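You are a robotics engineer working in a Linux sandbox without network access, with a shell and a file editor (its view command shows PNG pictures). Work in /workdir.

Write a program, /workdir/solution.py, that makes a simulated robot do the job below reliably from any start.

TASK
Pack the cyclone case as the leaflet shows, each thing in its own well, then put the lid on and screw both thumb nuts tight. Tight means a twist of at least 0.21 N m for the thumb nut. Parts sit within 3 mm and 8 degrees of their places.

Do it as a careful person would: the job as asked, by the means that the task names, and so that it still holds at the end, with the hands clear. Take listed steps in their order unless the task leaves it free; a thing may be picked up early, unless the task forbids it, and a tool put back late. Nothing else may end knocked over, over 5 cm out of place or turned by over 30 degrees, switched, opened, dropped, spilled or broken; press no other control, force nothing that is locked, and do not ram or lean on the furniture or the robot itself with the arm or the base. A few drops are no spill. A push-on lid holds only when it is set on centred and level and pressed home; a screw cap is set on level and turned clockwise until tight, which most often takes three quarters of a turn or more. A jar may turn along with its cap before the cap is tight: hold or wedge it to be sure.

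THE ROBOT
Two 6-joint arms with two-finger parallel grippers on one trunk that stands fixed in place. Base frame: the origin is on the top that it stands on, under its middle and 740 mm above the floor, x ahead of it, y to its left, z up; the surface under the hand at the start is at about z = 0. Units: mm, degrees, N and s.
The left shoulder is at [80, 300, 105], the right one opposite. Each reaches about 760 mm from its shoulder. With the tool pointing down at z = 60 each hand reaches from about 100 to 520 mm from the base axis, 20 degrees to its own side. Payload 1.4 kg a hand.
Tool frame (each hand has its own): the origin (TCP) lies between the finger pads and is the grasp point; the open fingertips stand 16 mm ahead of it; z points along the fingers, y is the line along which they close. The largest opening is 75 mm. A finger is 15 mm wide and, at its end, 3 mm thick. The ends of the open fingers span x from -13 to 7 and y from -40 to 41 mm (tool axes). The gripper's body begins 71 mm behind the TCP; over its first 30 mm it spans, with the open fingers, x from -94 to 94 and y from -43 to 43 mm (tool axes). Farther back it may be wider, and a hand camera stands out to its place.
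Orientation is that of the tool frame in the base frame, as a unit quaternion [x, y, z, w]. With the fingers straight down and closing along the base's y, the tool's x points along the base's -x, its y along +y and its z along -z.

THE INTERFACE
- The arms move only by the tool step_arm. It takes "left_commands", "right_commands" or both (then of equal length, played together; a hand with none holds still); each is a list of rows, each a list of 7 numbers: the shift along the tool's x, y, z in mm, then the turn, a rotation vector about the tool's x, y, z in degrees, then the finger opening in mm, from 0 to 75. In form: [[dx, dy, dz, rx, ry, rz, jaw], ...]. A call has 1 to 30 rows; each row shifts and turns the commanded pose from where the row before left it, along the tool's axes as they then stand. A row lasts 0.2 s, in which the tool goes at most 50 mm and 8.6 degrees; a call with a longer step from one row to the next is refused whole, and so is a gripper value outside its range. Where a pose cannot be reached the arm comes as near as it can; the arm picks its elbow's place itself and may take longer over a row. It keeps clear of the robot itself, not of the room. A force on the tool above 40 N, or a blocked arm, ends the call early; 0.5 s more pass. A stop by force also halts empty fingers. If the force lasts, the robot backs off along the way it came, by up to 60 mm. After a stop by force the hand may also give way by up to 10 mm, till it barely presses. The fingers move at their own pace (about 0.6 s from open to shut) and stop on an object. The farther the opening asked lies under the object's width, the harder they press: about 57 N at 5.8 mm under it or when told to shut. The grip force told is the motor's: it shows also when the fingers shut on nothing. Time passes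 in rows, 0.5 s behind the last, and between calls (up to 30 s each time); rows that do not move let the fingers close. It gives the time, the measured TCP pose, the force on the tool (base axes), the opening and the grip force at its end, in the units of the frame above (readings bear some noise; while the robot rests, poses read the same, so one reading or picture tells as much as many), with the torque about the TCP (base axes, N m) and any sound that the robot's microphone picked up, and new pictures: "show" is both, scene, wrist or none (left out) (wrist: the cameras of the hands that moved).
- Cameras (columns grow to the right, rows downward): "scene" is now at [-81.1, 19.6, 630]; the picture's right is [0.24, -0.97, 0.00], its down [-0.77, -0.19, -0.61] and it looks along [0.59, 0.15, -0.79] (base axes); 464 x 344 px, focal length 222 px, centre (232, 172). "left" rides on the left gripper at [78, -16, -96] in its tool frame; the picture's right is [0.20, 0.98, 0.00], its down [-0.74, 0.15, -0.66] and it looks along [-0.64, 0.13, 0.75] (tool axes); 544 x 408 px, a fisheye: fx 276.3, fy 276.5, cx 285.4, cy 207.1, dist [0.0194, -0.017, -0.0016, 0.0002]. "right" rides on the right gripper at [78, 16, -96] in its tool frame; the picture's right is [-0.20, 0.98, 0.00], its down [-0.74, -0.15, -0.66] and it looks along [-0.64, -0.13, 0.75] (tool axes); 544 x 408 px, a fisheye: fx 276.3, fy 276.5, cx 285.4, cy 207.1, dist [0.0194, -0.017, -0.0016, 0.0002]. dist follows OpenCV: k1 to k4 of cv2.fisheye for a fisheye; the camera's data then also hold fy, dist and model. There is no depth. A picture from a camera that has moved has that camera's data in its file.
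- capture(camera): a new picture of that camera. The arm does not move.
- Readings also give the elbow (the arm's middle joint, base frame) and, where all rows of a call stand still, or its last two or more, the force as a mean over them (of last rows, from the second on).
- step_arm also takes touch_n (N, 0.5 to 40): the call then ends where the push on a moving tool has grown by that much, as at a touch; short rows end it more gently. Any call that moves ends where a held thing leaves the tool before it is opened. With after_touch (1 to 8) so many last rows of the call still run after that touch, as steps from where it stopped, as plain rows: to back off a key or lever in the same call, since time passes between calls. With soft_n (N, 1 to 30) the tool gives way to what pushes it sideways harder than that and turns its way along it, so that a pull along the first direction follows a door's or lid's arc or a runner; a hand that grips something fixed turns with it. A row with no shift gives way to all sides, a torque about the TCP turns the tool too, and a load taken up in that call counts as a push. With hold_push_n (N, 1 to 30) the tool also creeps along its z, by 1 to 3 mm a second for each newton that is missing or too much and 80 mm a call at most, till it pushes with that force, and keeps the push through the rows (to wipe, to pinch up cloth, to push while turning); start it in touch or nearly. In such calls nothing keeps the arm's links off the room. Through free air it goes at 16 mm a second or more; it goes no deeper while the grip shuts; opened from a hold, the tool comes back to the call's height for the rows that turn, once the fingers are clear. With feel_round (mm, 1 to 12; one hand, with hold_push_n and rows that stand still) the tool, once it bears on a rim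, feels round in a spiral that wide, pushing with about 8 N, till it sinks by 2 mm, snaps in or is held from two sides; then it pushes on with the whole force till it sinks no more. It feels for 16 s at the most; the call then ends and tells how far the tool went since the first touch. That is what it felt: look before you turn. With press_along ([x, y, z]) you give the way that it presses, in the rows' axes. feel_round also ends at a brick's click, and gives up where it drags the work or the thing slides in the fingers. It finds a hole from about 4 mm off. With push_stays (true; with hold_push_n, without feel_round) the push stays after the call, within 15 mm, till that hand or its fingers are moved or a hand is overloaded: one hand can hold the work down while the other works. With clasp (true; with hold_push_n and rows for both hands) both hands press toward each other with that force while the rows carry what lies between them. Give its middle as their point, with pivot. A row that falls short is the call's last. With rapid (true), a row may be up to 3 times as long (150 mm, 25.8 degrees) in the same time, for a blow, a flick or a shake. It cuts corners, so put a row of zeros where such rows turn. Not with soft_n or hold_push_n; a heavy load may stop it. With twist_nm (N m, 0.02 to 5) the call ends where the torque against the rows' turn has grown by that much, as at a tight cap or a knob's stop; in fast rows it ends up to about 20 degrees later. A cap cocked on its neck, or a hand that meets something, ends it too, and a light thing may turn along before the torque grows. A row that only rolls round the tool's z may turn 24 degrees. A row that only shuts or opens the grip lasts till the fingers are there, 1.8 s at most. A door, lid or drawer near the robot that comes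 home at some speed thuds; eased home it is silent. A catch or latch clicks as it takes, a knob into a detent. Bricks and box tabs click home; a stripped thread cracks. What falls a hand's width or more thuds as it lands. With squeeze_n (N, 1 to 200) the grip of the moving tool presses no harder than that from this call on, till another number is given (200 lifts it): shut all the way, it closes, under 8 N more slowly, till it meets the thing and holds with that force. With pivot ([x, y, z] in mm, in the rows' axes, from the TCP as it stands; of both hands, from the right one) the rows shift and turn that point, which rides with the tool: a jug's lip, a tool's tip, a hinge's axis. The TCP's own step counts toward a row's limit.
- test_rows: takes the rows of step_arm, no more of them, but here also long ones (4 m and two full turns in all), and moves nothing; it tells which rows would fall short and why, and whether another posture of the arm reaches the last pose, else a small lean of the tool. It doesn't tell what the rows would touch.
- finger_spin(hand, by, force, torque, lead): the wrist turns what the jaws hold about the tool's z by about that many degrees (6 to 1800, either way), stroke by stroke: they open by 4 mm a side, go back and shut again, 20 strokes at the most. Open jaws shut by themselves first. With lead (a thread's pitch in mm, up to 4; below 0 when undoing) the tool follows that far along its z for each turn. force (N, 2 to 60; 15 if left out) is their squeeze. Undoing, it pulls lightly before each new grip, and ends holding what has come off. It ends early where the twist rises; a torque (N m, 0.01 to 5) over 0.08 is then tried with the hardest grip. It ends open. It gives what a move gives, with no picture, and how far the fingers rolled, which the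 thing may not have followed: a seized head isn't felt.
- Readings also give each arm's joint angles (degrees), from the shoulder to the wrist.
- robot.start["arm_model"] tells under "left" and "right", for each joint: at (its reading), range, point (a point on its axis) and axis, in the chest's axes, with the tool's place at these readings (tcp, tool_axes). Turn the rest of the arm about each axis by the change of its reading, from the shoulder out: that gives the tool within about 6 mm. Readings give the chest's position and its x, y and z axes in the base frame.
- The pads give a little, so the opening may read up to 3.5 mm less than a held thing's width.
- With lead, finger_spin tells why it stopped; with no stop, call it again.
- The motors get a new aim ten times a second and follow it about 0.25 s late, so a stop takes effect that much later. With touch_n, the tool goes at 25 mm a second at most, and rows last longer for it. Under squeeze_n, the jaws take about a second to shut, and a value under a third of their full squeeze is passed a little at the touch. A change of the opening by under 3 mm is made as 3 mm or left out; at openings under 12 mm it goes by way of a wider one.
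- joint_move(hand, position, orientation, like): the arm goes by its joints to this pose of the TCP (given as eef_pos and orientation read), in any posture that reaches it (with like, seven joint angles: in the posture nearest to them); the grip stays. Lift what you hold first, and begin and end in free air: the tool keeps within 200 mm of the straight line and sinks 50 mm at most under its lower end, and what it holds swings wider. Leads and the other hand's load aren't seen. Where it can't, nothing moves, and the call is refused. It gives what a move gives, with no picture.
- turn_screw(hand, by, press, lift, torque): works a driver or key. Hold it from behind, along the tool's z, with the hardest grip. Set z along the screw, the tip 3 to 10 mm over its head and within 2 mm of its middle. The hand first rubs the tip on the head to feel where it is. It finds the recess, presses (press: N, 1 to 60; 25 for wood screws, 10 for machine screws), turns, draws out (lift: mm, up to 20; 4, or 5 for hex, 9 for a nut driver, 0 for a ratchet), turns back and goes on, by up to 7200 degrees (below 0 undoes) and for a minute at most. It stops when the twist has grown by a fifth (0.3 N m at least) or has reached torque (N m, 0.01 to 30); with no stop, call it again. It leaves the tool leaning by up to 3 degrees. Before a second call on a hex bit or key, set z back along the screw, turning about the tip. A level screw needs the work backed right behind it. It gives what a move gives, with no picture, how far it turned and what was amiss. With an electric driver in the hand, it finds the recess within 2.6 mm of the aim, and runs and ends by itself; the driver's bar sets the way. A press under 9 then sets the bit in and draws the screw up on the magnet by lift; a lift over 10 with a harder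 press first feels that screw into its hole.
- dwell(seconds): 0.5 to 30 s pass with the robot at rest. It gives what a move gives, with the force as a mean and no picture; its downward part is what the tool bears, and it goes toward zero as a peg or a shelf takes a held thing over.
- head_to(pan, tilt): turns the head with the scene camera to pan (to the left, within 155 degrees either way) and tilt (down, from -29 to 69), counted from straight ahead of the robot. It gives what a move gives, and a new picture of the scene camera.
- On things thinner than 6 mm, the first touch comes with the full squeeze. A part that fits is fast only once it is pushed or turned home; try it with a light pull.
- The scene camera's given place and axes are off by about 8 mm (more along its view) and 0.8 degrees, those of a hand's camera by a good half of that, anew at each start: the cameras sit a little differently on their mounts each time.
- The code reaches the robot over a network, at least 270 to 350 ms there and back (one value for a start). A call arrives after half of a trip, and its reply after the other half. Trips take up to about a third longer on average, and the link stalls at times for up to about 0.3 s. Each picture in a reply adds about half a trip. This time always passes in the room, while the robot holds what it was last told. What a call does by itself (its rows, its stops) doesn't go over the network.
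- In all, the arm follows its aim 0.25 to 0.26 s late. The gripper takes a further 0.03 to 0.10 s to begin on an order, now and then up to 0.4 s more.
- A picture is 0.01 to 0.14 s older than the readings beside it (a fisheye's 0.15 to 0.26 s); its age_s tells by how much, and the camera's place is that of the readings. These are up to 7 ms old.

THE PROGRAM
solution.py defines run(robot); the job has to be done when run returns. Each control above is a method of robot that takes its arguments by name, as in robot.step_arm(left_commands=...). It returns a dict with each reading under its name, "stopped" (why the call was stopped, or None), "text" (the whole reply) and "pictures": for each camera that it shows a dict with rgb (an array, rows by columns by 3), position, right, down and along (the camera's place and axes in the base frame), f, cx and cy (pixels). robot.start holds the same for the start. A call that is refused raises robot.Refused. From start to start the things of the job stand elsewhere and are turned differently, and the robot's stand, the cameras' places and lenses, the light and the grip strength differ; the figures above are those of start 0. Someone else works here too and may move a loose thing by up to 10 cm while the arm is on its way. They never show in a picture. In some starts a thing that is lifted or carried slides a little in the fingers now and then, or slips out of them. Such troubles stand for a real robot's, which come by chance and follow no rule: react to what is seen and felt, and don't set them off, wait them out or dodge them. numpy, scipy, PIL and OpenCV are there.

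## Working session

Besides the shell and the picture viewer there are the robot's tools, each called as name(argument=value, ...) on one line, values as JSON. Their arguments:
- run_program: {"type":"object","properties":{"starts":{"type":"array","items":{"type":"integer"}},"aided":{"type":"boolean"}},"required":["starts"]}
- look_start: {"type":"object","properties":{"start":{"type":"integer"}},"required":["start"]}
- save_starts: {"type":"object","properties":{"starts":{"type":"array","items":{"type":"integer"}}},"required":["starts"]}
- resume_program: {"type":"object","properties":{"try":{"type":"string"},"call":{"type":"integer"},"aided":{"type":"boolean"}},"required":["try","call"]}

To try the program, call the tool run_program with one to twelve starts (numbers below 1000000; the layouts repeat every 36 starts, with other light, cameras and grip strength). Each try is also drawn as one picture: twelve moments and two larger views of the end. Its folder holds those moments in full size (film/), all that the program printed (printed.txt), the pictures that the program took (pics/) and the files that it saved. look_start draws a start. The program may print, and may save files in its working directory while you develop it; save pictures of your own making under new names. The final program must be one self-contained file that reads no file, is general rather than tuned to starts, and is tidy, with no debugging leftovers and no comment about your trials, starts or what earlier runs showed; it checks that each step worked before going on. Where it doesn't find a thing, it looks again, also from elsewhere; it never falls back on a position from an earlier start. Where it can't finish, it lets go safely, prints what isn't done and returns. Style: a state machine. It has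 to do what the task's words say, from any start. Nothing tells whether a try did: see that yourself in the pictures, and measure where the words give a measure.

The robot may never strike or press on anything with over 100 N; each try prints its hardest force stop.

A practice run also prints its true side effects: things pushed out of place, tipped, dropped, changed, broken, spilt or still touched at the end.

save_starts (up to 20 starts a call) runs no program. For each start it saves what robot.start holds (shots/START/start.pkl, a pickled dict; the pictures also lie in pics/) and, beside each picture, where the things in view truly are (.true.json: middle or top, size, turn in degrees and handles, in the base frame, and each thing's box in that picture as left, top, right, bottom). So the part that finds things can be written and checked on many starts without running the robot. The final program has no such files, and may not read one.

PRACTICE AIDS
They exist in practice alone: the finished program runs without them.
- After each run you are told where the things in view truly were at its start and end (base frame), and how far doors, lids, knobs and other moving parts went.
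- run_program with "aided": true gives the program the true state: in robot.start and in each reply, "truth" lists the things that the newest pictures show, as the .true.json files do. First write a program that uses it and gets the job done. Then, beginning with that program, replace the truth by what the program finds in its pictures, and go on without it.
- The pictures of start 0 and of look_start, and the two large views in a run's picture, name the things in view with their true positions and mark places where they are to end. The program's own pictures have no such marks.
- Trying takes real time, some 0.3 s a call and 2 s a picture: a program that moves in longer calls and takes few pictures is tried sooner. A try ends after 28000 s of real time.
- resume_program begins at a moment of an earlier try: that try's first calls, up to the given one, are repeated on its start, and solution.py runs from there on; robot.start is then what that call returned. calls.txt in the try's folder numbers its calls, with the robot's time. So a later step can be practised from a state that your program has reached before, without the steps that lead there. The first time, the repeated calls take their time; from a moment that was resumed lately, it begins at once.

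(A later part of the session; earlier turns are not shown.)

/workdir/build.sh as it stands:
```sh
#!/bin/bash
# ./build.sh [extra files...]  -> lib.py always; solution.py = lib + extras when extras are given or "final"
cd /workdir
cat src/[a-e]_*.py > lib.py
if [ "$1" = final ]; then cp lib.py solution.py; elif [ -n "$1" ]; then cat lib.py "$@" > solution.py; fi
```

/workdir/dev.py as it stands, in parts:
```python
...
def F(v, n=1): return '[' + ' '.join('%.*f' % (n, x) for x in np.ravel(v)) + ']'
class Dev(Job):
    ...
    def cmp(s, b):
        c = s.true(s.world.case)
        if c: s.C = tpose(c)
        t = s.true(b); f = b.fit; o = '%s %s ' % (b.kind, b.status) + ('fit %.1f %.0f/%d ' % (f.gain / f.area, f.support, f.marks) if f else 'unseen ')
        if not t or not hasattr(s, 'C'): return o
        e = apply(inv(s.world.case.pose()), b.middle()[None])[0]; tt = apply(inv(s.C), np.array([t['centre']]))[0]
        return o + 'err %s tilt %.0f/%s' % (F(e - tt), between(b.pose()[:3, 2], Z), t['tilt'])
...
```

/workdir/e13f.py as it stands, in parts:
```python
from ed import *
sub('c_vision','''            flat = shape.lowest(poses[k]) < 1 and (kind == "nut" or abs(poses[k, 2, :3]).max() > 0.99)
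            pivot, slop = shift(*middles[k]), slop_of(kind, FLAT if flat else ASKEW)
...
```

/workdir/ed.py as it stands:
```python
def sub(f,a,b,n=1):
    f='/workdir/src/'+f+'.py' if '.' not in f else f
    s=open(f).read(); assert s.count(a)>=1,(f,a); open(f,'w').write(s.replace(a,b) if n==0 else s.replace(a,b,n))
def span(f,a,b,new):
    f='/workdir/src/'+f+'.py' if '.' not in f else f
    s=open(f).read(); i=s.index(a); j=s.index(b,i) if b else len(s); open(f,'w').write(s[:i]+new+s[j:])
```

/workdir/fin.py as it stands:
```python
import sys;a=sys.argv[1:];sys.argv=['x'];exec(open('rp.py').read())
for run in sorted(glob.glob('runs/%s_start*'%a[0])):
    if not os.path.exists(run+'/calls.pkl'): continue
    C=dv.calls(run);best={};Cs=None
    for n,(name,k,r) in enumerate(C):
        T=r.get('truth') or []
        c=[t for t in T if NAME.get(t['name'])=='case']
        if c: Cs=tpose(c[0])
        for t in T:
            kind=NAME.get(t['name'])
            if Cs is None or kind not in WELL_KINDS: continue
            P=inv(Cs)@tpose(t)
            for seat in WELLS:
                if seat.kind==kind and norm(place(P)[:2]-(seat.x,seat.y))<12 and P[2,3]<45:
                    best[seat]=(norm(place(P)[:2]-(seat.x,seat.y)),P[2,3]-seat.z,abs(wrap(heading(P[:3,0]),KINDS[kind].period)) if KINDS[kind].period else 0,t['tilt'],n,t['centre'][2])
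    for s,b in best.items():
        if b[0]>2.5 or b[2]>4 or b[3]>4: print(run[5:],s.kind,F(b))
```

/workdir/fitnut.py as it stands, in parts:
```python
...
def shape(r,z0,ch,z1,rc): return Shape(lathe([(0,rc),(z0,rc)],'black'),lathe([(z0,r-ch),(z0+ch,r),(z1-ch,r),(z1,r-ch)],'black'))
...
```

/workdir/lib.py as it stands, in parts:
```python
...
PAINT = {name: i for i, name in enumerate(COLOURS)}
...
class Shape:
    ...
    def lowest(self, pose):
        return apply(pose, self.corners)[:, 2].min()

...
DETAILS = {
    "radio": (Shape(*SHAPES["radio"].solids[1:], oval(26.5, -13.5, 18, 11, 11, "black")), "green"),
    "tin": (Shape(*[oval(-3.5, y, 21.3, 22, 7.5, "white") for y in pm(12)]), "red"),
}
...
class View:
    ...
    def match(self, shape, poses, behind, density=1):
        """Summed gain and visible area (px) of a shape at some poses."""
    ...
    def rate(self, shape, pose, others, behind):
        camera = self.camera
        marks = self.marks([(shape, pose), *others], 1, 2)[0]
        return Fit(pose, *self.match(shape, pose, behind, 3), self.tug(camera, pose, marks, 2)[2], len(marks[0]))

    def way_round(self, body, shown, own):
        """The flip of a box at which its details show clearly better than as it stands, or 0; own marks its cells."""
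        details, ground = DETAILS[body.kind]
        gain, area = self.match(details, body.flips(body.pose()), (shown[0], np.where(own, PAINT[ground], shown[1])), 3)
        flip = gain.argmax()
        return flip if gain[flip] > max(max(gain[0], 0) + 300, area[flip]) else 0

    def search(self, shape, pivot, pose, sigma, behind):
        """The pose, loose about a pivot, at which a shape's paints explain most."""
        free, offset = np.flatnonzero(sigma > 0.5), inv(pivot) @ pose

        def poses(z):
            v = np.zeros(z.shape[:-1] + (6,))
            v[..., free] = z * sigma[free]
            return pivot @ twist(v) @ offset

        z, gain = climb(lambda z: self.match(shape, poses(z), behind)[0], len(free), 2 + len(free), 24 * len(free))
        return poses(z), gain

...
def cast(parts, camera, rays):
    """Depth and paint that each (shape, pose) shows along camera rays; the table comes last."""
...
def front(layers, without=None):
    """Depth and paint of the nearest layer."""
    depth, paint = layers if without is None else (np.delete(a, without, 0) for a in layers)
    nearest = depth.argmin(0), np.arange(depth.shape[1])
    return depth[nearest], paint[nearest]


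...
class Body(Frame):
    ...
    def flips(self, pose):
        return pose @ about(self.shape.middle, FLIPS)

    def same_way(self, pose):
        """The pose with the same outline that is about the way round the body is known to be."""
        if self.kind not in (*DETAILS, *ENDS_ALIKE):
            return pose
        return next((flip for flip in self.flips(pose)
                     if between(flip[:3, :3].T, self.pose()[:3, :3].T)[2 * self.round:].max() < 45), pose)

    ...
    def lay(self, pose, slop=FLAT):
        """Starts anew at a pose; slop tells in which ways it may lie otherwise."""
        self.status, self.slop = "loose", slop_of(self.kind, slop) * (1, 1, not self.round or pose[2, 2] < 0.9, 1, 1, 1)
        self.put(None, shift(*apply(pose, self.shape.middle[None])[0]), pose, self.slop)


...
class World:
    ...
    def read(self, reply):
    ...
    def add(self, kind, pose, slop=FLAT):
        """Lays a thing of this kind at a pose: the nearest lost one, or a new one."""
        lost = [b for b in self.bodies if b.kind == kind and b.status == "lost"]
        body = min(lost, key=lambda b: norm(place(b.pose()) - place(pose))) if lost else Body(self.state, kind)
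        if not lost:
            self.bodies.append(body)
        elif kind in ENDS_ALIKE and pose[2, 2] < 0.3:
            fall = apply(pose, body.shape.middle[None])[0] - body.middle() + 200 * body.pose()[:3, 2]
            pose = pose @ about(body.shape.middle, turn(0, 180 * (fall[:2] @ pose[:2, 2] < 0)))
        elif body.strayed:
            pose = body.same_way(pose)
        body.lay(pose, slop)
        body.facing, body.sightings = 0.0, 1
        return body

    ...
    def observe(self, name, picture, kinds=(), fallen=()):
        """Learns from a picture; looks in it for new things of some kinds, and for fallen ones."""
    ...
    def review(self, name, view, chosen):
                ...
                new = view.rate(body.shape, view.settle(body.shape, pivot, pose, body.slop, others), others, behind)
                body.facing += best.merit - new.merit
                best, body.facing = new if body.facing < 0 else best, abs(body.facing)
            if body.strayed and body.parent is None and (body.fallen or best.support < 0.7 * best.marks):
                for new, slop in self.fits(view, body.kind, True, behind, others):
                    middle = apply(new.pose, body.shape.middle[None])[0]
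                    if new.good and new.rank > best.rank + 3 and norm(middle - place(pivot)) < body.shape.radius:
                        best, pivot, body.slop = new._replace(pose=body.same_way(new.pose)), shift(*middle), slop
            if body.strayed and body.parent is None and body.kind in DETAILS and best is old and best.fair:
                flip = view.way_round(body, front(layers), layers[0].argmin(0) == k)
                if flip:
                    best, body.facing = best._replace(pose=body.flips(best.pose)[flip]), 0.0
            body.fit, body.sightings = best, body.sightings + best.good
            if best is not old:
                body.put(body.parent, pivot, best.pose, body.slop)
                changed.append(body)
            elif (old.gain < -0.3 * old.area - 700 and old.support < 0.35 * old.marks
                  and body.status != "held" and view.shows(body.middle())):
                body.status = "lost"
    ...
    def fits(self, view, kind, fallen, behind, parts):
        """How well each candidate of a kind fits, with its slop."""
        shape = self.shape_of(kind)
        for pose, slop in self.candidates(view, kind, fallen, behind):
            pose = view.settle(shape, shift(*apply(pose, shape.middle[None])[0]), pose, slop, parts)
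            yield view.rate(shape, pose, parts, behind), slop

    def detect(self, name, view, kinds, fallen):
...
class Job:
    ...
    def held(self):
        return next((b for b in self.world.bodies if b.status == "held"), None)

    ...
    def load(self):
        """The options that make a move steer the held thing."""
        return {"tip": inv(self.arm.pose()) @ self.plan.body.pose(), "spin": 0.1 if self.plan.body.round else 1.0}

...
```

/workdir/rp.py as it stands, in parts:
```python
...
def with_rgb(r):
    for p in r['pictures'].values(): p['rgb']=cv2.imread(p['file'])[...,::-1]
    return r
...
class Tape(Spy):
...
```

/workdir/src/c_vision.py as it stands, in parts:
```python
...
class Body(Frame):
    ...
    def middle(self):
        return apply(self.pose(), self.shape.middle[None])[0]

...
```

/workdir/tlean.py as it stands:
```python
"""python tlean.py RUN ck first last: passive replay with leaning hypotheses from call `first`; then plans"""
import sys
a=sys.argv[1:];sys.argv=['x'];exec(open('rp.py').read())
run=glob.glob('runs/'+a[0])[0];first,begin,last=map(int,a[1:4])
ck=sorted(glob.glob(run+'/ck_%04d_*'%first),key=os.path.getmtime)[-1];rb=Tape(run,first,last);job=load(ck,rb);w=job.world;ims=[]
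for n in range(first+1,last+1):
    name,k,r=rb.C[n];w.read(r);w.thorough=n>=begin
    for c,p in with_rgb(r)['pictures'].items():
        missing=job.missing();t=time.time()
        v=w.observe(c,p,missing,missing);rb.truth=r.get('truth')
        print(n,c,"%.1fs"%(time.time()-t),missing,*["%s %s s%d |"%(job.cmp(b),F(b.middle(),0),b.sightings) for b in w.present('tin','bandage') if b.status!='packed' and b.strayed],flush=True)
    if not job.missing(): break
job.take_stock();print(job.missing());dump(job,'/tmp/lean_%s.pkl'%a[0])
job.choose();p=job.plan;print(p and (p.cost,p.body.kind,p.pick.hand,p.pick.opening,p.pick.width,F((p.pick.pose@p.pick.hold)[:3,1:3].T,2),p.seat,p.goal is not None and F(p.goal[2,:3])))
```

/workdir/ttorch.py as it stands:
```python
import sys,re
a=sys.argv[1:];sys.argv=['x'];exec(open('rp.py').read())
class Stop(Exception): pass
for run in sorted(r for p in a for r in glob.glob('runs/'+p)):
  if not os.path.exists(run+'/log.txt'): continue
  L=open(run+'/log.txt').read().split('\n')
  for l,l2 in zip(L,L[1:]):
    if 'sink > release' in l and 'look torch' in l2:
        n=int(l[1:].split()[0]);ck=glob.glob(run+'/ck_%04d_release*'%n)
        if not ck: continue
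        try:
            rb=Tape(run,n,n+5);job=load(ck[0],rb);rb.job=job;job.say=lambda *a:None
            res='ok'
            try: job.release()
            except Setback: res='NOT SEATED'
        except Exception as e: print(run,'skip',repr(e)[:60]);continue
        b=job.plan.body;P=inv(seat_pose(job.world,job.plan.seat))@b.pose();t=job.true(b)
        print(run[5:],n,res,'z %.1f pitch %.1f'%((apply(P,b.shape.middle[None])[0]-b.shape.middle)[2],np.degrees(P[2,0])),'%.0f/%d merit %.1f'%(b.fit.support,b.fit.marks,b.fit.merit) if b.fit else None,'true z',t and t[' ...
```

View /workdir/v/o.png

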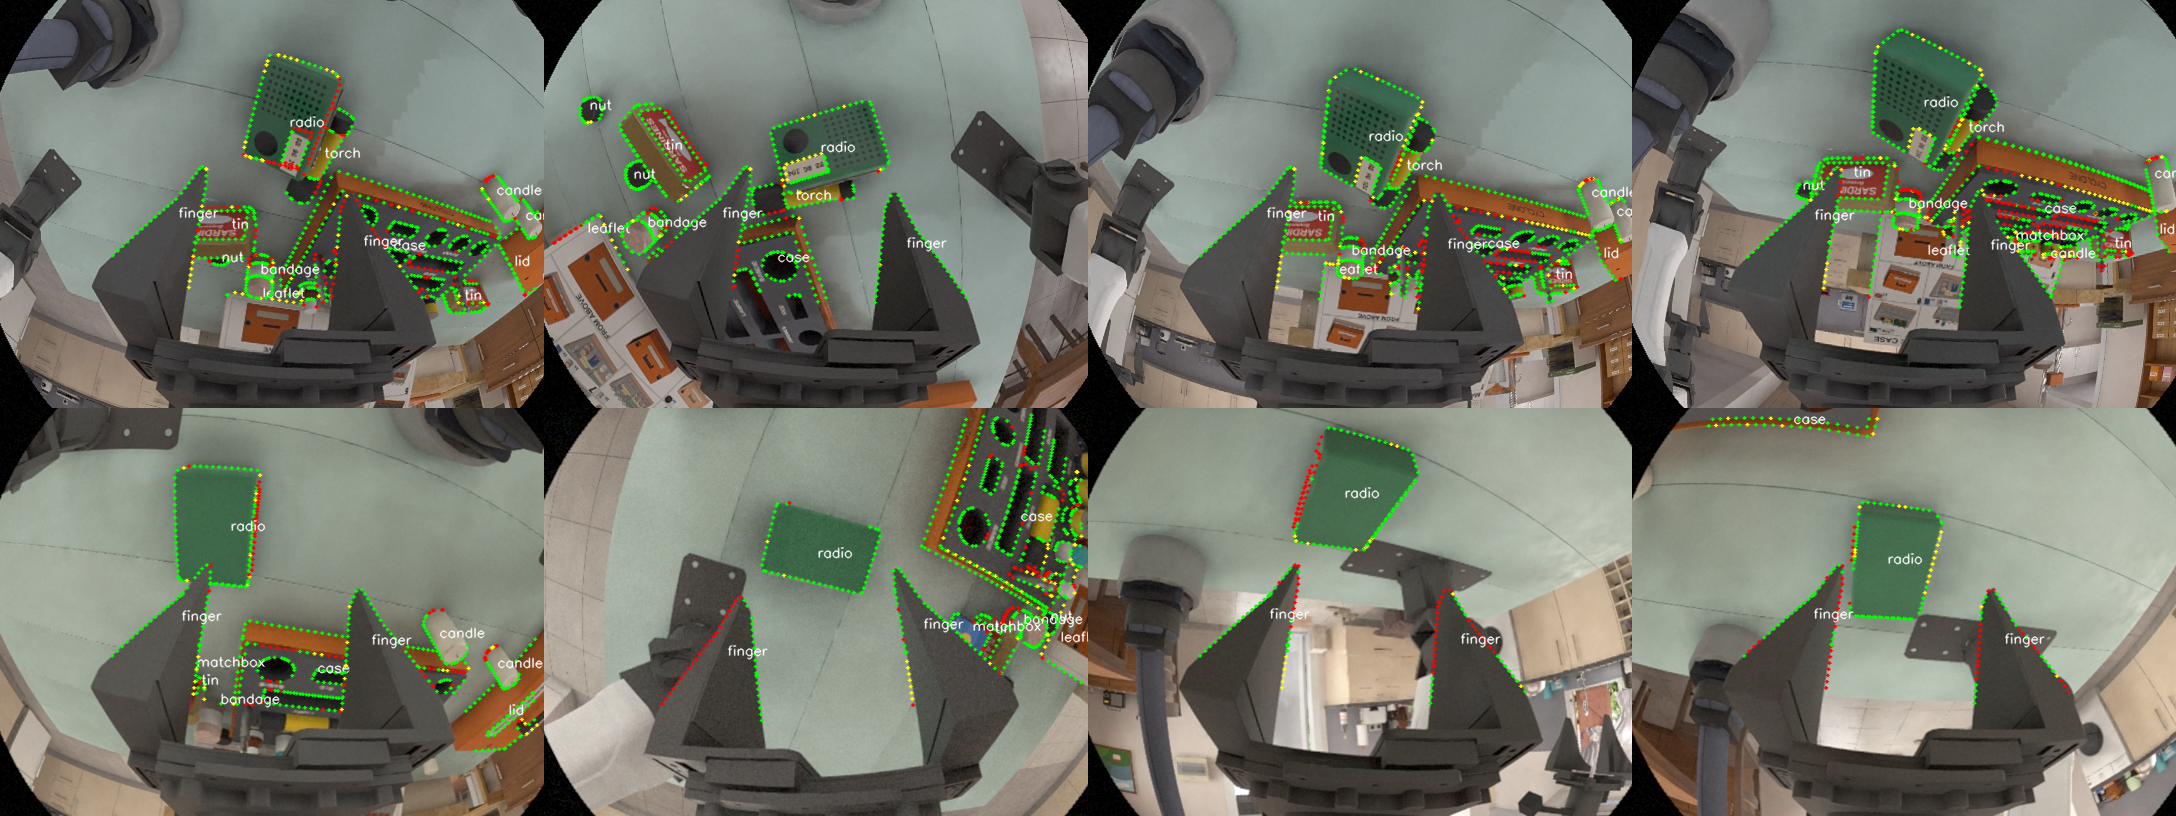

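```bash
cd /workdir; cat > e13g.py <<'E'
from ed import *
span('c_vision','    def way_round(self','    def search(self','''    def way_round(self, body, pose, behind):
        """The flip of a box's pose at which its details show clearly better, or 0."""
        details, ground = DETAILS[body.kind]
        own = cast([(body.shape, pose)], self.camera, self.lens.grid)[0][0]
        plain = np.minimum(own, behind[0]), np.where(own < behind[0], PAINT[ground], behind[1])
        gain, area = self.match(details, body.flips(pose), plain, 3)
        flip = gain.argmax()
        return flip if gain[flip] > max(max(gain[0], 0) + 300, area[flip]) else 0

''')
sub('c_vision','''body.kind in DETAILS and best is old and best.fair:
                flip = view.way_round(body, front(layers), layers[0].argmin(0) == k)
''','''body.kind in DETAILS and best.fair:
                flip = view.way_round(body, best.pose, behind)
''')
sub('c_vision','''        elif body.strayed:
            pose = body.same_way(pose)
''','''        elif kind == "radio" and abs(pose[2, 1]) > 0.9:
            # It tips over a long edge, so its length keeps its direction.
            pose = body.flips(pose)[2 * (pose[:3, 0] @ body.pose()[:3, 0] < 0)]
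        elif body.strayed:
            pose = body.same_way(pose)
''')
sub('c_vision','''            yield view.rate(shape, pose, parts, behind), slop
''','''            if shape.lowest(pose) > -4:
                yield view.rate(shape, pose, parts, behind), slop
''')
E
PYTHONPATH=. python e13g.py; ./build.sh; grep -n "def way_round" -A11 lib.py | head -14
cat > /tmp/m3.py <<'E'
import sys,re
a=sys.argv[1:];sys.argv=['x'];exec(open('rp.py').read())
for run,first,reps in eval(a[0]):
  run='runs/'+run
  for rep in range(reps):
    ck=glob.glob(run+'/ck_%04d_recover*'%first)
    rb=Tape(run,first,first+40);job=load(ck[0],rb);w=job.world;b=job.held();kind=b.kind;b.lay(b.pose());b.status='lost';pics=0;o=[];x=b.pose()[:3,0]
    for n in range(first+1,first+30):
        name,k,r=rb.C[n];w.read(r)
        if 'squeeze_n' in k or pics>=4: break
        for c,p in with_rgb(r)['pictures'].items():
            missing=job.missing();w.thorough=pics>=1;pics+=1
            v=w.observe(c,p,missing,missing);rb.truth=r.get('truth');del p['rgb']
            o.append('%s z%s y%.0f x%.1f'%(b.status[:4],F(b.pose()[:3,2]),b.pose()[2,1],x@b.pose()[:3,0]))
    print(run[5:],first,' | '.join(o),job.cmp(b)[-34:],flush=True)
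E
(python /tmp/m3.py "[('037_start78',224,5),('038_start44',195,3),('037_start147',219,2),('031_start33',278,2)]" > /tmp/a.txt 2>&1 & python /tmp/m3.py "[('035_start47',393,4),('032_start44',214,3),('032_start44',270,3),('035_start31',392,2)]" > /tmp/b.txt 2>&1; wait); cat /tmp/a.txt /tmp/b.txt | cut -c1-220 | head -40
```

```text
640:    def way_round(self, body, pose, behind):
641-        """The flip of a box's pose at which its details show clearly better, or 0."""
642-        details, ground = DETAILS[body.kind]
643-        own = cast([(body.shape, pose)], self.camera, self.lens.grid)[0][0]
644-        plain = np.minimum(own, behind[0]), np.where(own < behind[0], PAINT[ground], behind[1])
645-        gain, area = self.match(details, body.flips(pose), plain, 3)
646-        flip = gain.argmax()
647-        return flip if gain[flip] > max(max(gain[0], 0) + 300, area[flip]) else 0
648-
649-    def search(self, shape, pivot, pose, sigma, behind):
650-        """The pose, loose about a pivot, at which a shape's paints explain most."""
651-        free, offset = np.flatnonzero(sigma > 0.5), inv(pivot) @ pose
037_start78 224 loos z[0.7 0.7 0.0] y-1 x1.0 | loos z[0.6 0.7 0.4] y-1 x1.0 | loos z[0.6 0.7 0.4] y-1 x1.0 | loos z[0.6 0.7 0.4] y-1 x1.0 /118 err [-1.3 1.1 0.1] tilt 65/64
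037_start78 224 loos z[0.7 0.7 0.0] y-1 x1.0 | loos z[0.6 0.7 0.4] y-1 x1.0 | loos z[0.6 0.7 0.4] y-1 x1.0 | loos z[0.6 0.7 0.4] y-1 x1.0 /117 err [-1.3 1.3 0.0] tilt 65/64
037_start78 224 loos z[0.7 0.7 -0.0] y-1 x1.0 | loos z[0.6 0.7 0.4] y-1 x1.0 | loos z[0.6 0.7 0.4] y-1 x1.0 | loos z[0.6 0.7 0.4] y-1 x1.0 /118 err [-1.3 1.1 0.1] tilt 65/64
037_start78 224 loos z[0.7 0.7 0.0] y-1 x1.0 | loos z[0.6 0.7 0.4] y-1 x1.0 | loos z[0.6 0.7 0.4] y-1 x1.0 | loos z[0.6 0.7 0.4] y-1 x1.0 /118 err [-1.3 1.1 0.1] tilt 65/64
037_start78 224 loos z[-0.7 -0.7 -0.0] y1 x1.0 | loos z[0.6 0.7 0.4] y-1 x1.0 | loos z[0.6 0.7 0.4] y-1 x1.0 | loos z[0.6 0.7 0.4] y-1 x1.0 /119 err [-1.3 1.1 0.1] tilt 65/64
038_start44 195 loos z[-0.9 -0.4 0.0] y1 x1.0 | loos z[-0.9 -0.4 0.0] y1 x1.0 | loos z[-0.9 -0.4 -0.0] y1 x1.0 | loos z[-0.9 -0.4 -0.0] y1 x1.0 een err [4.2 -0.9 -0.4] tilt 90/90
038_start44 195 loos z[-0.9 -0.4 0.0] y1 x1.0 | loos z[-0.9 -0.4 0.0] y1 x1.0 | loos z[-0.9 -0.4 0.0] y1 x1.0 | loos z[-0.9 -0.4 0.0] y1 x1.0 een err [4.1 -0.6 -0.4] tilt 90/90
038_start44 195 loos z[-0.9 -0.4 0.0] y1 x1.0 | loos z[-0.9 -0.4 0.0] y1 x1.0 | loos z[-0.9 -0.4 0.0] y1 x1.0 | loos z[-0.9 -0.4 0.0] y1 x1.0 een err [4.2 -0.8 -0.4] tilt 90/90
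037_start147 219 loos z[-0.8 -0.6 -0.0] y1 x1.0 | loos z[-0.8 -0.6 -0.0] y1 x1.0 | loos z[-0.8 -0.6 -0.0] y1 x1.0 | loos z[-0.8 -0.6 -0.0] y1 x1.0 een err [0.3 -0.2 -0.2] tilt 90/90
037_start147 219 loos z[-0.8 -0.6 -0.0] y-1 x-1.0 | loos z[-0.8 -0.6 -0.0] y-1 x-1.0 | loos z[-0.8 -0.6 -0.0] y-1 x-1.0 | loos z[-0.8 -0.6 -0.0] y-1 x-1.0 een err [0.3 -0.2 -0.1] tilt 90/90
031_start33 278 loos z[-0.4 -0.9 0.0] y1 x1.0 | loos z[-0.4 -0.9 0.0] y1 x1.0 | loos z[-0.4 -0.9 0.0] y1 x1.0 | loos z[-0.4 -0.9 0.0] y1 x1.0 0/153 err [0.6 1.1 0.1] tilt 90/90
031_start33 278 loos z[-0.4 -0.9 0.0] y-1 x-1.0 | loos z[-0.4 -0.9 -0.0] y-1 x-1.0 | loos z[-0.4 -0.9 -0.0] y-1 x-1.0 | loos z[-0.4 -0.9 -0.0] y-1 x-1.0 3/151 err [0.6 0.7 0.1] tilt 90/90
035_start47 393 loos z[0.1 -1.0 -0.0] y1 x1.0 | loos z[0.1 -1.0 -0.0] y1 x1.0 | loos z[0.1 -1.0 -0.0] y1 x1.0 | loos z[0.1 -1.0 -0.0] y1 x1.0 /94 err [1.0 -0.0 -0.2] tilt 90/90
035_start47 393 loos z[0.1 -1.0 -0.0] y1 x1.0 | loos z[0.1 -1.0 -0.0] y1 x1.0 | loos z[0.1 -1.0 -0.0] y1 x1.0 | loos z[0.1 -1.0 0.0] y1 x1.0 /99 err [1.5 -0.9 -2.6] tilt 90/90
035_start47 393 loos z[0.1 -1.0 -0.0] y1 x1.0 | loos z[0.1 -1.0 -0.0] y1 x1.0 | loos z[0.1 -1.0 -0.0] y1 x1.0 | loos z[0.1 -1.0 -0.0] y1 x1.0 /90 err [1.1 -0.2 -0.2] tilt 90/90
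035_start47 393 loos z[0.1 -1.0 -0.0] y1 x1.0 | loos z[0.1 -1.0 -0.0] y1 x1.0 | loos z[0.1 -1.0 -0.0] y1 x1.0 | loos z[0.1 -1.0 -0.0] y1 x1.0 /90 err [1.2 -0.2 -0.2] tilt 90/90
032_start44 214 loos z[0.5 0.9 -0.0] y-1 x0.7 | loos z[0.5 0.9 -0.0] y-1 x0.7 | loos z[0.5 0.9 -0.0] y-1 x0.7 | loos z[0.5 0.9 -0.0] y-1 x0.7 60 err [-1.3 -0.5 -0.2] tilt 90/90
032_start44 214 loos z[0.5 0.9 -0.0] y-1 x0.7 | loos z[0.5 0.9 -0.0] y-1 x0.7 | loos z[0.5 0.9 -0.0] y-1 x0.7 | loos z[0.5 0.9 -0.0] y-1 x0.7 60 err [-1.3 -0.5 -0.2] tilt 90/90
032_start44 214 loos z[0.5 0.9 -0.0] y-1 x0.7 | loos z[0.5 0.9 -0.0] y-1 x0.7 | loos z[0.5 0.9 -0.0] y-1 x0.7 | loos z[0.5 0.9 -0.0] y-1 x0.7 60 err [-1.3 -0.5 -0.2] tilt 90/90
032_start44 270 lost z[-0.9 -0.3 0.3] y0 x1.0 | loos z[0.1 -1.0 0.0] y1 x0.3 | loos z[0.1 -1.0 0.0] y1 x0.3 | loos z[0.1 -1.0 0.0] y1 x0.3 /50 err [1.3 -0.3 -0.4] tilt 90/90
032_start44 270 lost z[-0.9 -0.3 0.3] y0 x1.0 | loos z[0.1 -1.0 0.0] y1 x0.3 | loos z[1.0 0.1 -0.0] y0 x1.0 | loos z[-0.1 1.0 -0.0] y1 x-0.3 8/49 err [5.1 -4.6 3.4] tilt 91/90
032_start44 270 lost z[-0.9 -0.3 0.3] y0 x1.0 | loos z[0.1 -1.0 0.0] y1 x0.3 | loos z[0.1 -1.0 0.0] y1 x0.3 | loos z[0.1 -1.0 0.0] y1 x0.3 /50 err [1.3 -0.4 -0.4] tilt 89/90
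035_start31 392 loos z[-0.8 0.6 -0.0] y1 x1.0 | loos z[-0.8 0.6 -0.0] y1 x1.0 | loos z[-0.8 0.6 -0.0] y1 x1.0 | loos z[-0.8 0.6 -0.0] y1 x1.0 164 err [-1.0 0.7 -0.2] tilt 90/90
035_start31 392 loos z[-0.8 0.6 0.0] y1 x1.0 | loos z[-0.8 0.6 -0.0] y1 x1.0 | loos z[-0.8 0.6 -0.0] y1 x1.0 | loos z[-0.8 0.6 -0.0] y1 x1.0 160 err [-1.0 0.8 -0.2] tilt 90/90
```

```bash
cd /workdir; cat > /tmp/m4.py <<'E'
import sys,re
sys.argv=['x'];exec(open('rp.py').read())
for run,lo,hi in (('035_start47',393,470),('038_start44',195,280),('032_start44',270,340)):
  for ck in sorted(glob.glob('runs/'+run+'/ck_*'),key=os.path.getmtime):
    n=int(os.path.basename(ck)[3:7])
    if lo<n<hi and ('approach' in ck or 'carry' in ck):
        j=load(ck,None);b=j.plan.body
        if b.kind=='radio': print(run,os.path.basename(ck),F(b.middle(),0),'z',F(b.pose()[:3,2]),'y',F(b.pose()[:3,1]))
E
python /tmp/m4.py | head -40; python fin.py 035; python fin.py 032
```

```text
035_start47 ck_0401_approach.pkl [148 -156 13] z [-0.1 1.0 0.0] y [0.0 -0.0 1.0]
035_start47 ck_0405_approach.pkl [148 -158 14] z [0.1 -1.0 -0.0] y [0.0 -0.0 1.0]
035_start47 ck_0414_carry.pkl [149 -157 105] z [0.1 -1.0 0.0] y [-0.0 0.0 1.0]
035_start47 ck_0421_approach.pkl [120 -99 14] z [1.0 -0.0 -0.0] y [0.0 0.0 1.0]
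035_start47 ck_0432_carry.pkl [122 -95 95] z [1.0 0.0 0.0] y [-0.0 -0.2 1.0]
035_start47 ck_0439_approach.pkl [121 -99 48] z [0.9 0.5 -0.0] y [0.5 -0.9 0.0]
035_start47 ck_0441_approach.pkl [119 -100 48] z [-0.9 -0.5 -0.0] y [-0.5 0.9 -0.0]
035_start47 ck_0443_approach.pkl [121 -99 48] z [0.9 0.5 -0.0] y [0.5 -0.9 0.0]
035_start47 ck_0452_carry.pkl [123 -94 132] z [0.9 0.4 0.3] y [0.4 -0.9 -0.1]
035_start47 ck_0459_approach.pkl [139 -126 32] z [0.0 0.0 1.0] y [0.9 0.5 -0.0]
035_start47 ck_0463_approach.pkl [121 -96 32] z [-0.0 -0.0 1.0] y [0.9 0.5 0.0]
038_start44 ck_0227_approach.pkl [87 49 14] z [-0.9 -0.4 0.0] y [0.0 0.0 1.0]
038_start44 ck_0238_carry.pkl [87 44 104] z [-0.9 -0.4 0.0] y [0.0 0.0 1.0]
038_start44 ck_0245_approach.pkl [115 -97 48] z [0.5 0.9 0.0] y [0.9 -0.5 -0.0]
038_start44 ck_0255_carry.pkl [109 -91 139] z [0.5 0.9 -0.0] y [0.9 -0.5 -0.0]
032_start44 ck_0277_approach.pkl [-9 -130 14] z [-0.1 1.0 -0.0] y [0.0 0.0 1.0]
032_start44 ck_0290_approach.pkl [-9 -130 14] z [-0.1 1.0 -0.0] y [0.0 0.0 1.0]
032_start44 ck_0296_approach.pkl [-9 -132 13] z [0.1 -1.0 -0.0] y [0.0 -0.0 1.0]
032_start44 ck_0298_approach.pkl [-9 -130 14] z [-0.1 1.0 0.0] y [-0.0 -0.0 1.0]
032_start44 ck_0304_approach.pkl [-9 -131 14] z [0.1 -1.0 -0.0] y [0.0 -0.0 1.0]
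032_start44 ck_0306_approach.pkl [-9 -129 13] z [-0.1 1.0 -0.0] y [0.0 0.0 1.0]
032_start44 ck_0312_approach.pkl [-9 -131 13] z [0.1 -1.0 -0.0] y [0.0 -0.0 1.0]
032_start44 ck_0326_approach.pkl [-9 -131 13] z [0.1 -1.0 -0.0] y [0.0 -0.0 1.0]
032_start44 ck_0339_approach.pkl [-8 -131 13] z [0.1 -1.0 -0.0] y [0.0 -0.0 1.0]
035_start47 torch [1.0 -3.0 0.0 8.0 911.0 41.0]
035_start48 torch [1.5 -2.0 0.0 6.0 714.0 41.0]
035_start52 torch [1.5 -7.0 0.0 44.0 744.0 41.0]
035_start56 torch [0.9 -3.0 0.0 8.0 754.0 41.0]
035_start57 torch [1.0 -5.0 0.0 158.0 660.0 41.0]
```

```bash
cd /workdir; ./build.sh final; cp -r src old/src_ctx13b; cp solution.py old/final_a.py; python -m pyflakes solution.py 2>&1 | head; python -c "
import ast;ast.parse(open('solution.py').read())
import numpy as np
r=np.random.default_rng();L=[x for x in r.permutation(36) if x not in (1,23,34,35)]
S=[int(x+36*r.integers(10,200)) for x in L];print(S[:12],S[12:24],S[24:])"; diff old/src_ctx11/e_job.py src/e_job.py; diff old/src_ctx11/c_vision.py src/c_vision.py | head -120; awk 'length>140' solution.py | wc -l
```

```text
python3.13: No module named pyflakes
[2200, 4562, 6374, 1888, 3787, 993, 6903, 895, 2354, 3466, 6920, 6300] [464, 3237, 7173, 5790, 5340, 460, 2760, 2382, 5261, 2451, 2070, 3151] [925, 7141, 5739, 418, 1883, 2369, 848, 5813]
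114c114
<         missing = self.missing()
---
>         missing, self.world.thorough = self.missing(), bool(self.eyes)
423a424,425
>         if seat and arm.reading("width") < self.station.opening - 4:
>             return self.unwedge
436a439,446
> 
>     def unwedge(self):
>         """The fingertips can't open inside a well, so the thing is raised a little."""
>         self.shut()
>         self.move(shift(z=5) @ self.arm.pose(), free=False, step=3)
>         if self.foot()[2] > self.plan.seat.mouth:
>             raise Setback("the fingers don't open")
>         return self.release
34c34
<         self.white = None
---
>         self.shades = []
58,64c58,67
<         """Takes the table's colour from the commonest light, greenish shade of a picture."""
<         rgb = rgb[::2, ::2].reshape(-1, 3) + 1.0
<         tint = np.log(rgb[:, [0, 2]] / rgb[:, [1]])
<         green = (tint[:, 0] < -0.02) & (tint[:, 0] > -0.6) & (abs(tint[:, 1] + 0.08) < 0.25) & (rgb[:, 1] > 60)
<         if green.mean() > 0.05:
<             near = norm(tint - np.median(tint[green], 0)) < 0.06
<             self.white = np.median(rgb[green & near], 0) if (green & near).any() else self.white
---
>         """The table's colour: the commonest light, greenish shade of the first pictures."""
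>         if len(self.shades) < 25:
>             rgb = rgb[::2, ::2].reshape(-1, 3) + 1.0
>             tint = np.log(rgb[:, [0, 2]] / rgb[:, [1]])
>             green = (tint[:, 0] < -0.02) & (tint[:, 0] > -0.6) & (abs(tint[:, 1] + 0.08) < 0.25) & (rgb[:, 1] > 60)
>             if green.mean() > 0.05:
>                 near = norm(tint - np.median(tint[green], 0)) < 0.06
>                 self.shades += [np.median(rgb[green & near], 0)] if (green & near).any() else []
>         shades = np.array(self.shades or [TABLE_RGB])
>         return np.median(shades / shades[:, [1]], 0) * np.median(shades[:, 1])
73,76c76
<         if lens.white is None:
<             lens.balance(self.rgb)
<         white = np.float32(TABLE_RGB if lens.white is None else lens.white)
<         colour = np.log(self.rgb.reshape(-1, 3) / white + np.float32(0.08)).T
---
>         colour = np.log(self.rgb.reshape(-1, 3) / np.float32(lens.balance(self.rgb)) + np.float32(0.08)).T
165a166,174
>     def way_round(self, body, pose, behind):
>         """The flip of a box's pose at which its details show clearly better, or 0."""
>         details, ground = DETAILS[body.kind]
>         own = cast([(body.shape, pose)], self.camera, self.lens.grid)[0][0]
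>         plain = np.minimum(own, behind[0]), np.where(own < behind[0], PAINT[ground], behind[1])
>         gain, area = self.match(details, body.flips(pose), plain, 3)
>         flip = gain.argmax()
>         return flip if gain[flip] > max(max(gain[0], 0) + 300, area[flip]) else 0
> 
201,202c210,211
<         """Where a picture leaves it open, a thing more likely stands than lies."""
<         return self.merit + 4 * (self.pose[2, 2] > 0.9)
---
>         """Where a picture leaves it open, a thing more likely stands than lies, and lies than leans."""
>         return self.merit + 4 * (self.pose[2, 2] > 0.95) - 8 * (0.1 < abs(self.pose[2, 2]) < 0.95)
244a254
> LEANING = np.array([10.0, 10.0, 8.0, 7.0, 7.0, 2.5])
366a377,386
>     def flips(self, pose):
>         return pose @ about(self.shape.middle, FLIPS)
> 
>     def same_way(self, pose):
>         """The pose with the same outline that is about the way round the body is known to be."""
>         if self.kind not in (*DETAILS, *ENDS_ALIKE):
>             return pose
>         return next((flip for flip in self.flips(pose)
>                      if between(flip[:3, :3].T, self.pose()[:3, :3].T)[2 * self.round:].max() < 45), pose)
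> 
407c427
<         self.unsighted, self.floor = set(HANDS), UNSEEN_HEIGHT
---
>         self.unsighted, self.floor, self.thorough = set(HANDS), UNSEEN_HEIGHT, False
457a478,482
>         elif kind == "radio" and abs(pose[2, 1]) > 0.9:
>             # It tips over a long edge, so its length keeps its direction.
>             pose = body.flips(pose)[2 * (pose[:3, 0] @ body.pose()[:3, 0] < 0)]
>         elif body.strayed:
>             pose = body.same_way(pose)
594c619,620
<             seated = body.status == "loose" and body.parent is not None
---
>             # The torch's well is so shallow that one of its ends may have stayed on the rim.
>             seated = body.status == "loose" and body.parent is not None and body.kind != "torch"
612c638,642
<                         best, pivot, body.slop = new, shift(*middle), slop
---
>                         best, pivot, body.slop = new._replace(pose=body.same_way(new.pose)), shift(*middle), slop
>             if body.strayed and body.parent is None and body.kind in DETAILS and best.fair:
>                 flip = view.way_round(body, best.pose, behind)
>                 if flip:
>                     best, body.facing = best._replace(pose=body.flips(best.pose)[flip]), 0.0
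629c659
<         lies = rests(kind)[:None if fallen else 1]
---
>         lies = rests(kind, self.thorough)[:None if fallen else 1]
660c690,691
<             pivot, slop = shift(*middles[k]), slop_of(kind, ASKEW if shape.lowest(poses[k]) > 1 else FLAT)
---
>             slop = ASKEW if shape.lowest(poses[k]) > 1 else LEANING if leans(poses[k]) and kind != "nut" else FLAT
>             pivot, slop = shift(*middles[k]), slop_of(kind, slop)
676c707,708
<             yield view.rate(shape, pose, parts, behind), slop
---
>             if shape.lowest(pose) > -4:
>                 yield view.rate(shape, pose, parts, behind), slop
0
```

```bash
cd /workdir; (python tlean.py 038_start10 316 316 453 > /tmp/a.txt 2>&1; python tlean.py 037_start78 224 224 231 >> /tmp/a.txt 2>&1 ) & python ttorch.py 038_start44 038_start7 > /tmp/b.txt 2>&1; python tfall.py 0 2 >> /tmp/b.txt 2>&1; wait; cut -c1-200 /tmp/a.txt /tmp/b.txt | head -20; cmp lib.py solution.py; df -h /workdir | tail -1
```

```text
320 right 0.9s ['tin', 'bandage'] bandage loose fit 2.6 57/66 err [1.1 -0.8 5.2] tilt 56/57 [348 -103 33] s1 | tin loose fit 1.1 117/136 err [0.6 -0.2 0.8] tilt 56/56 [301 -72 28] s1 |
322 right 1.2s ['tin', 'bandage'] bandage loose fit 2.9 50/56 err [0.6 -0.0 1.5] tilt 56/57 [349 -104 29] s2 | tin loose fit 0.9 127/138 err [0.7 -0.4 0.6] tilt 56/56 [301 -72 28] s2 |
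[]
(np.float64(76.92138508243302), 'tin', 'right', np.float64(75.0), np.float64(60.0), '[-0.65 0.76 -0.00 0.54 0.46 -0.70]', None, '[1.0 0.0 0.0]')
[]
(np.float64(9.442665189306702), 'torch', 'left', np.float64(39.0), np.int64(25), '[0.71 0.70 -0.00 0.00 -0.00 -1.00]', Seat(kind='torch', x=56, y=21, z=27, mouth=40.0), False)
038_start44 224 NOT SEATED z 10.5 pitch 3.9 42/57 merit 227.3 true z 48.0
038_start7 238 ok z 0.1 pitch -0.2 45/59 merit 237.8 true z 41.0
0 58 5s tin at [680. 222.  12.] gap 30 up [ 0. -1.  0.]: tinL30/113_ tinL45/59_ tinL60/16
1 25 6s tin at [618. 191.  51.] gap 9 up [-1.  0.  0.]: tinL45/64_ tinL40/26* tinL0/5
/dev/vda        252G   58G   24G  71% /
```

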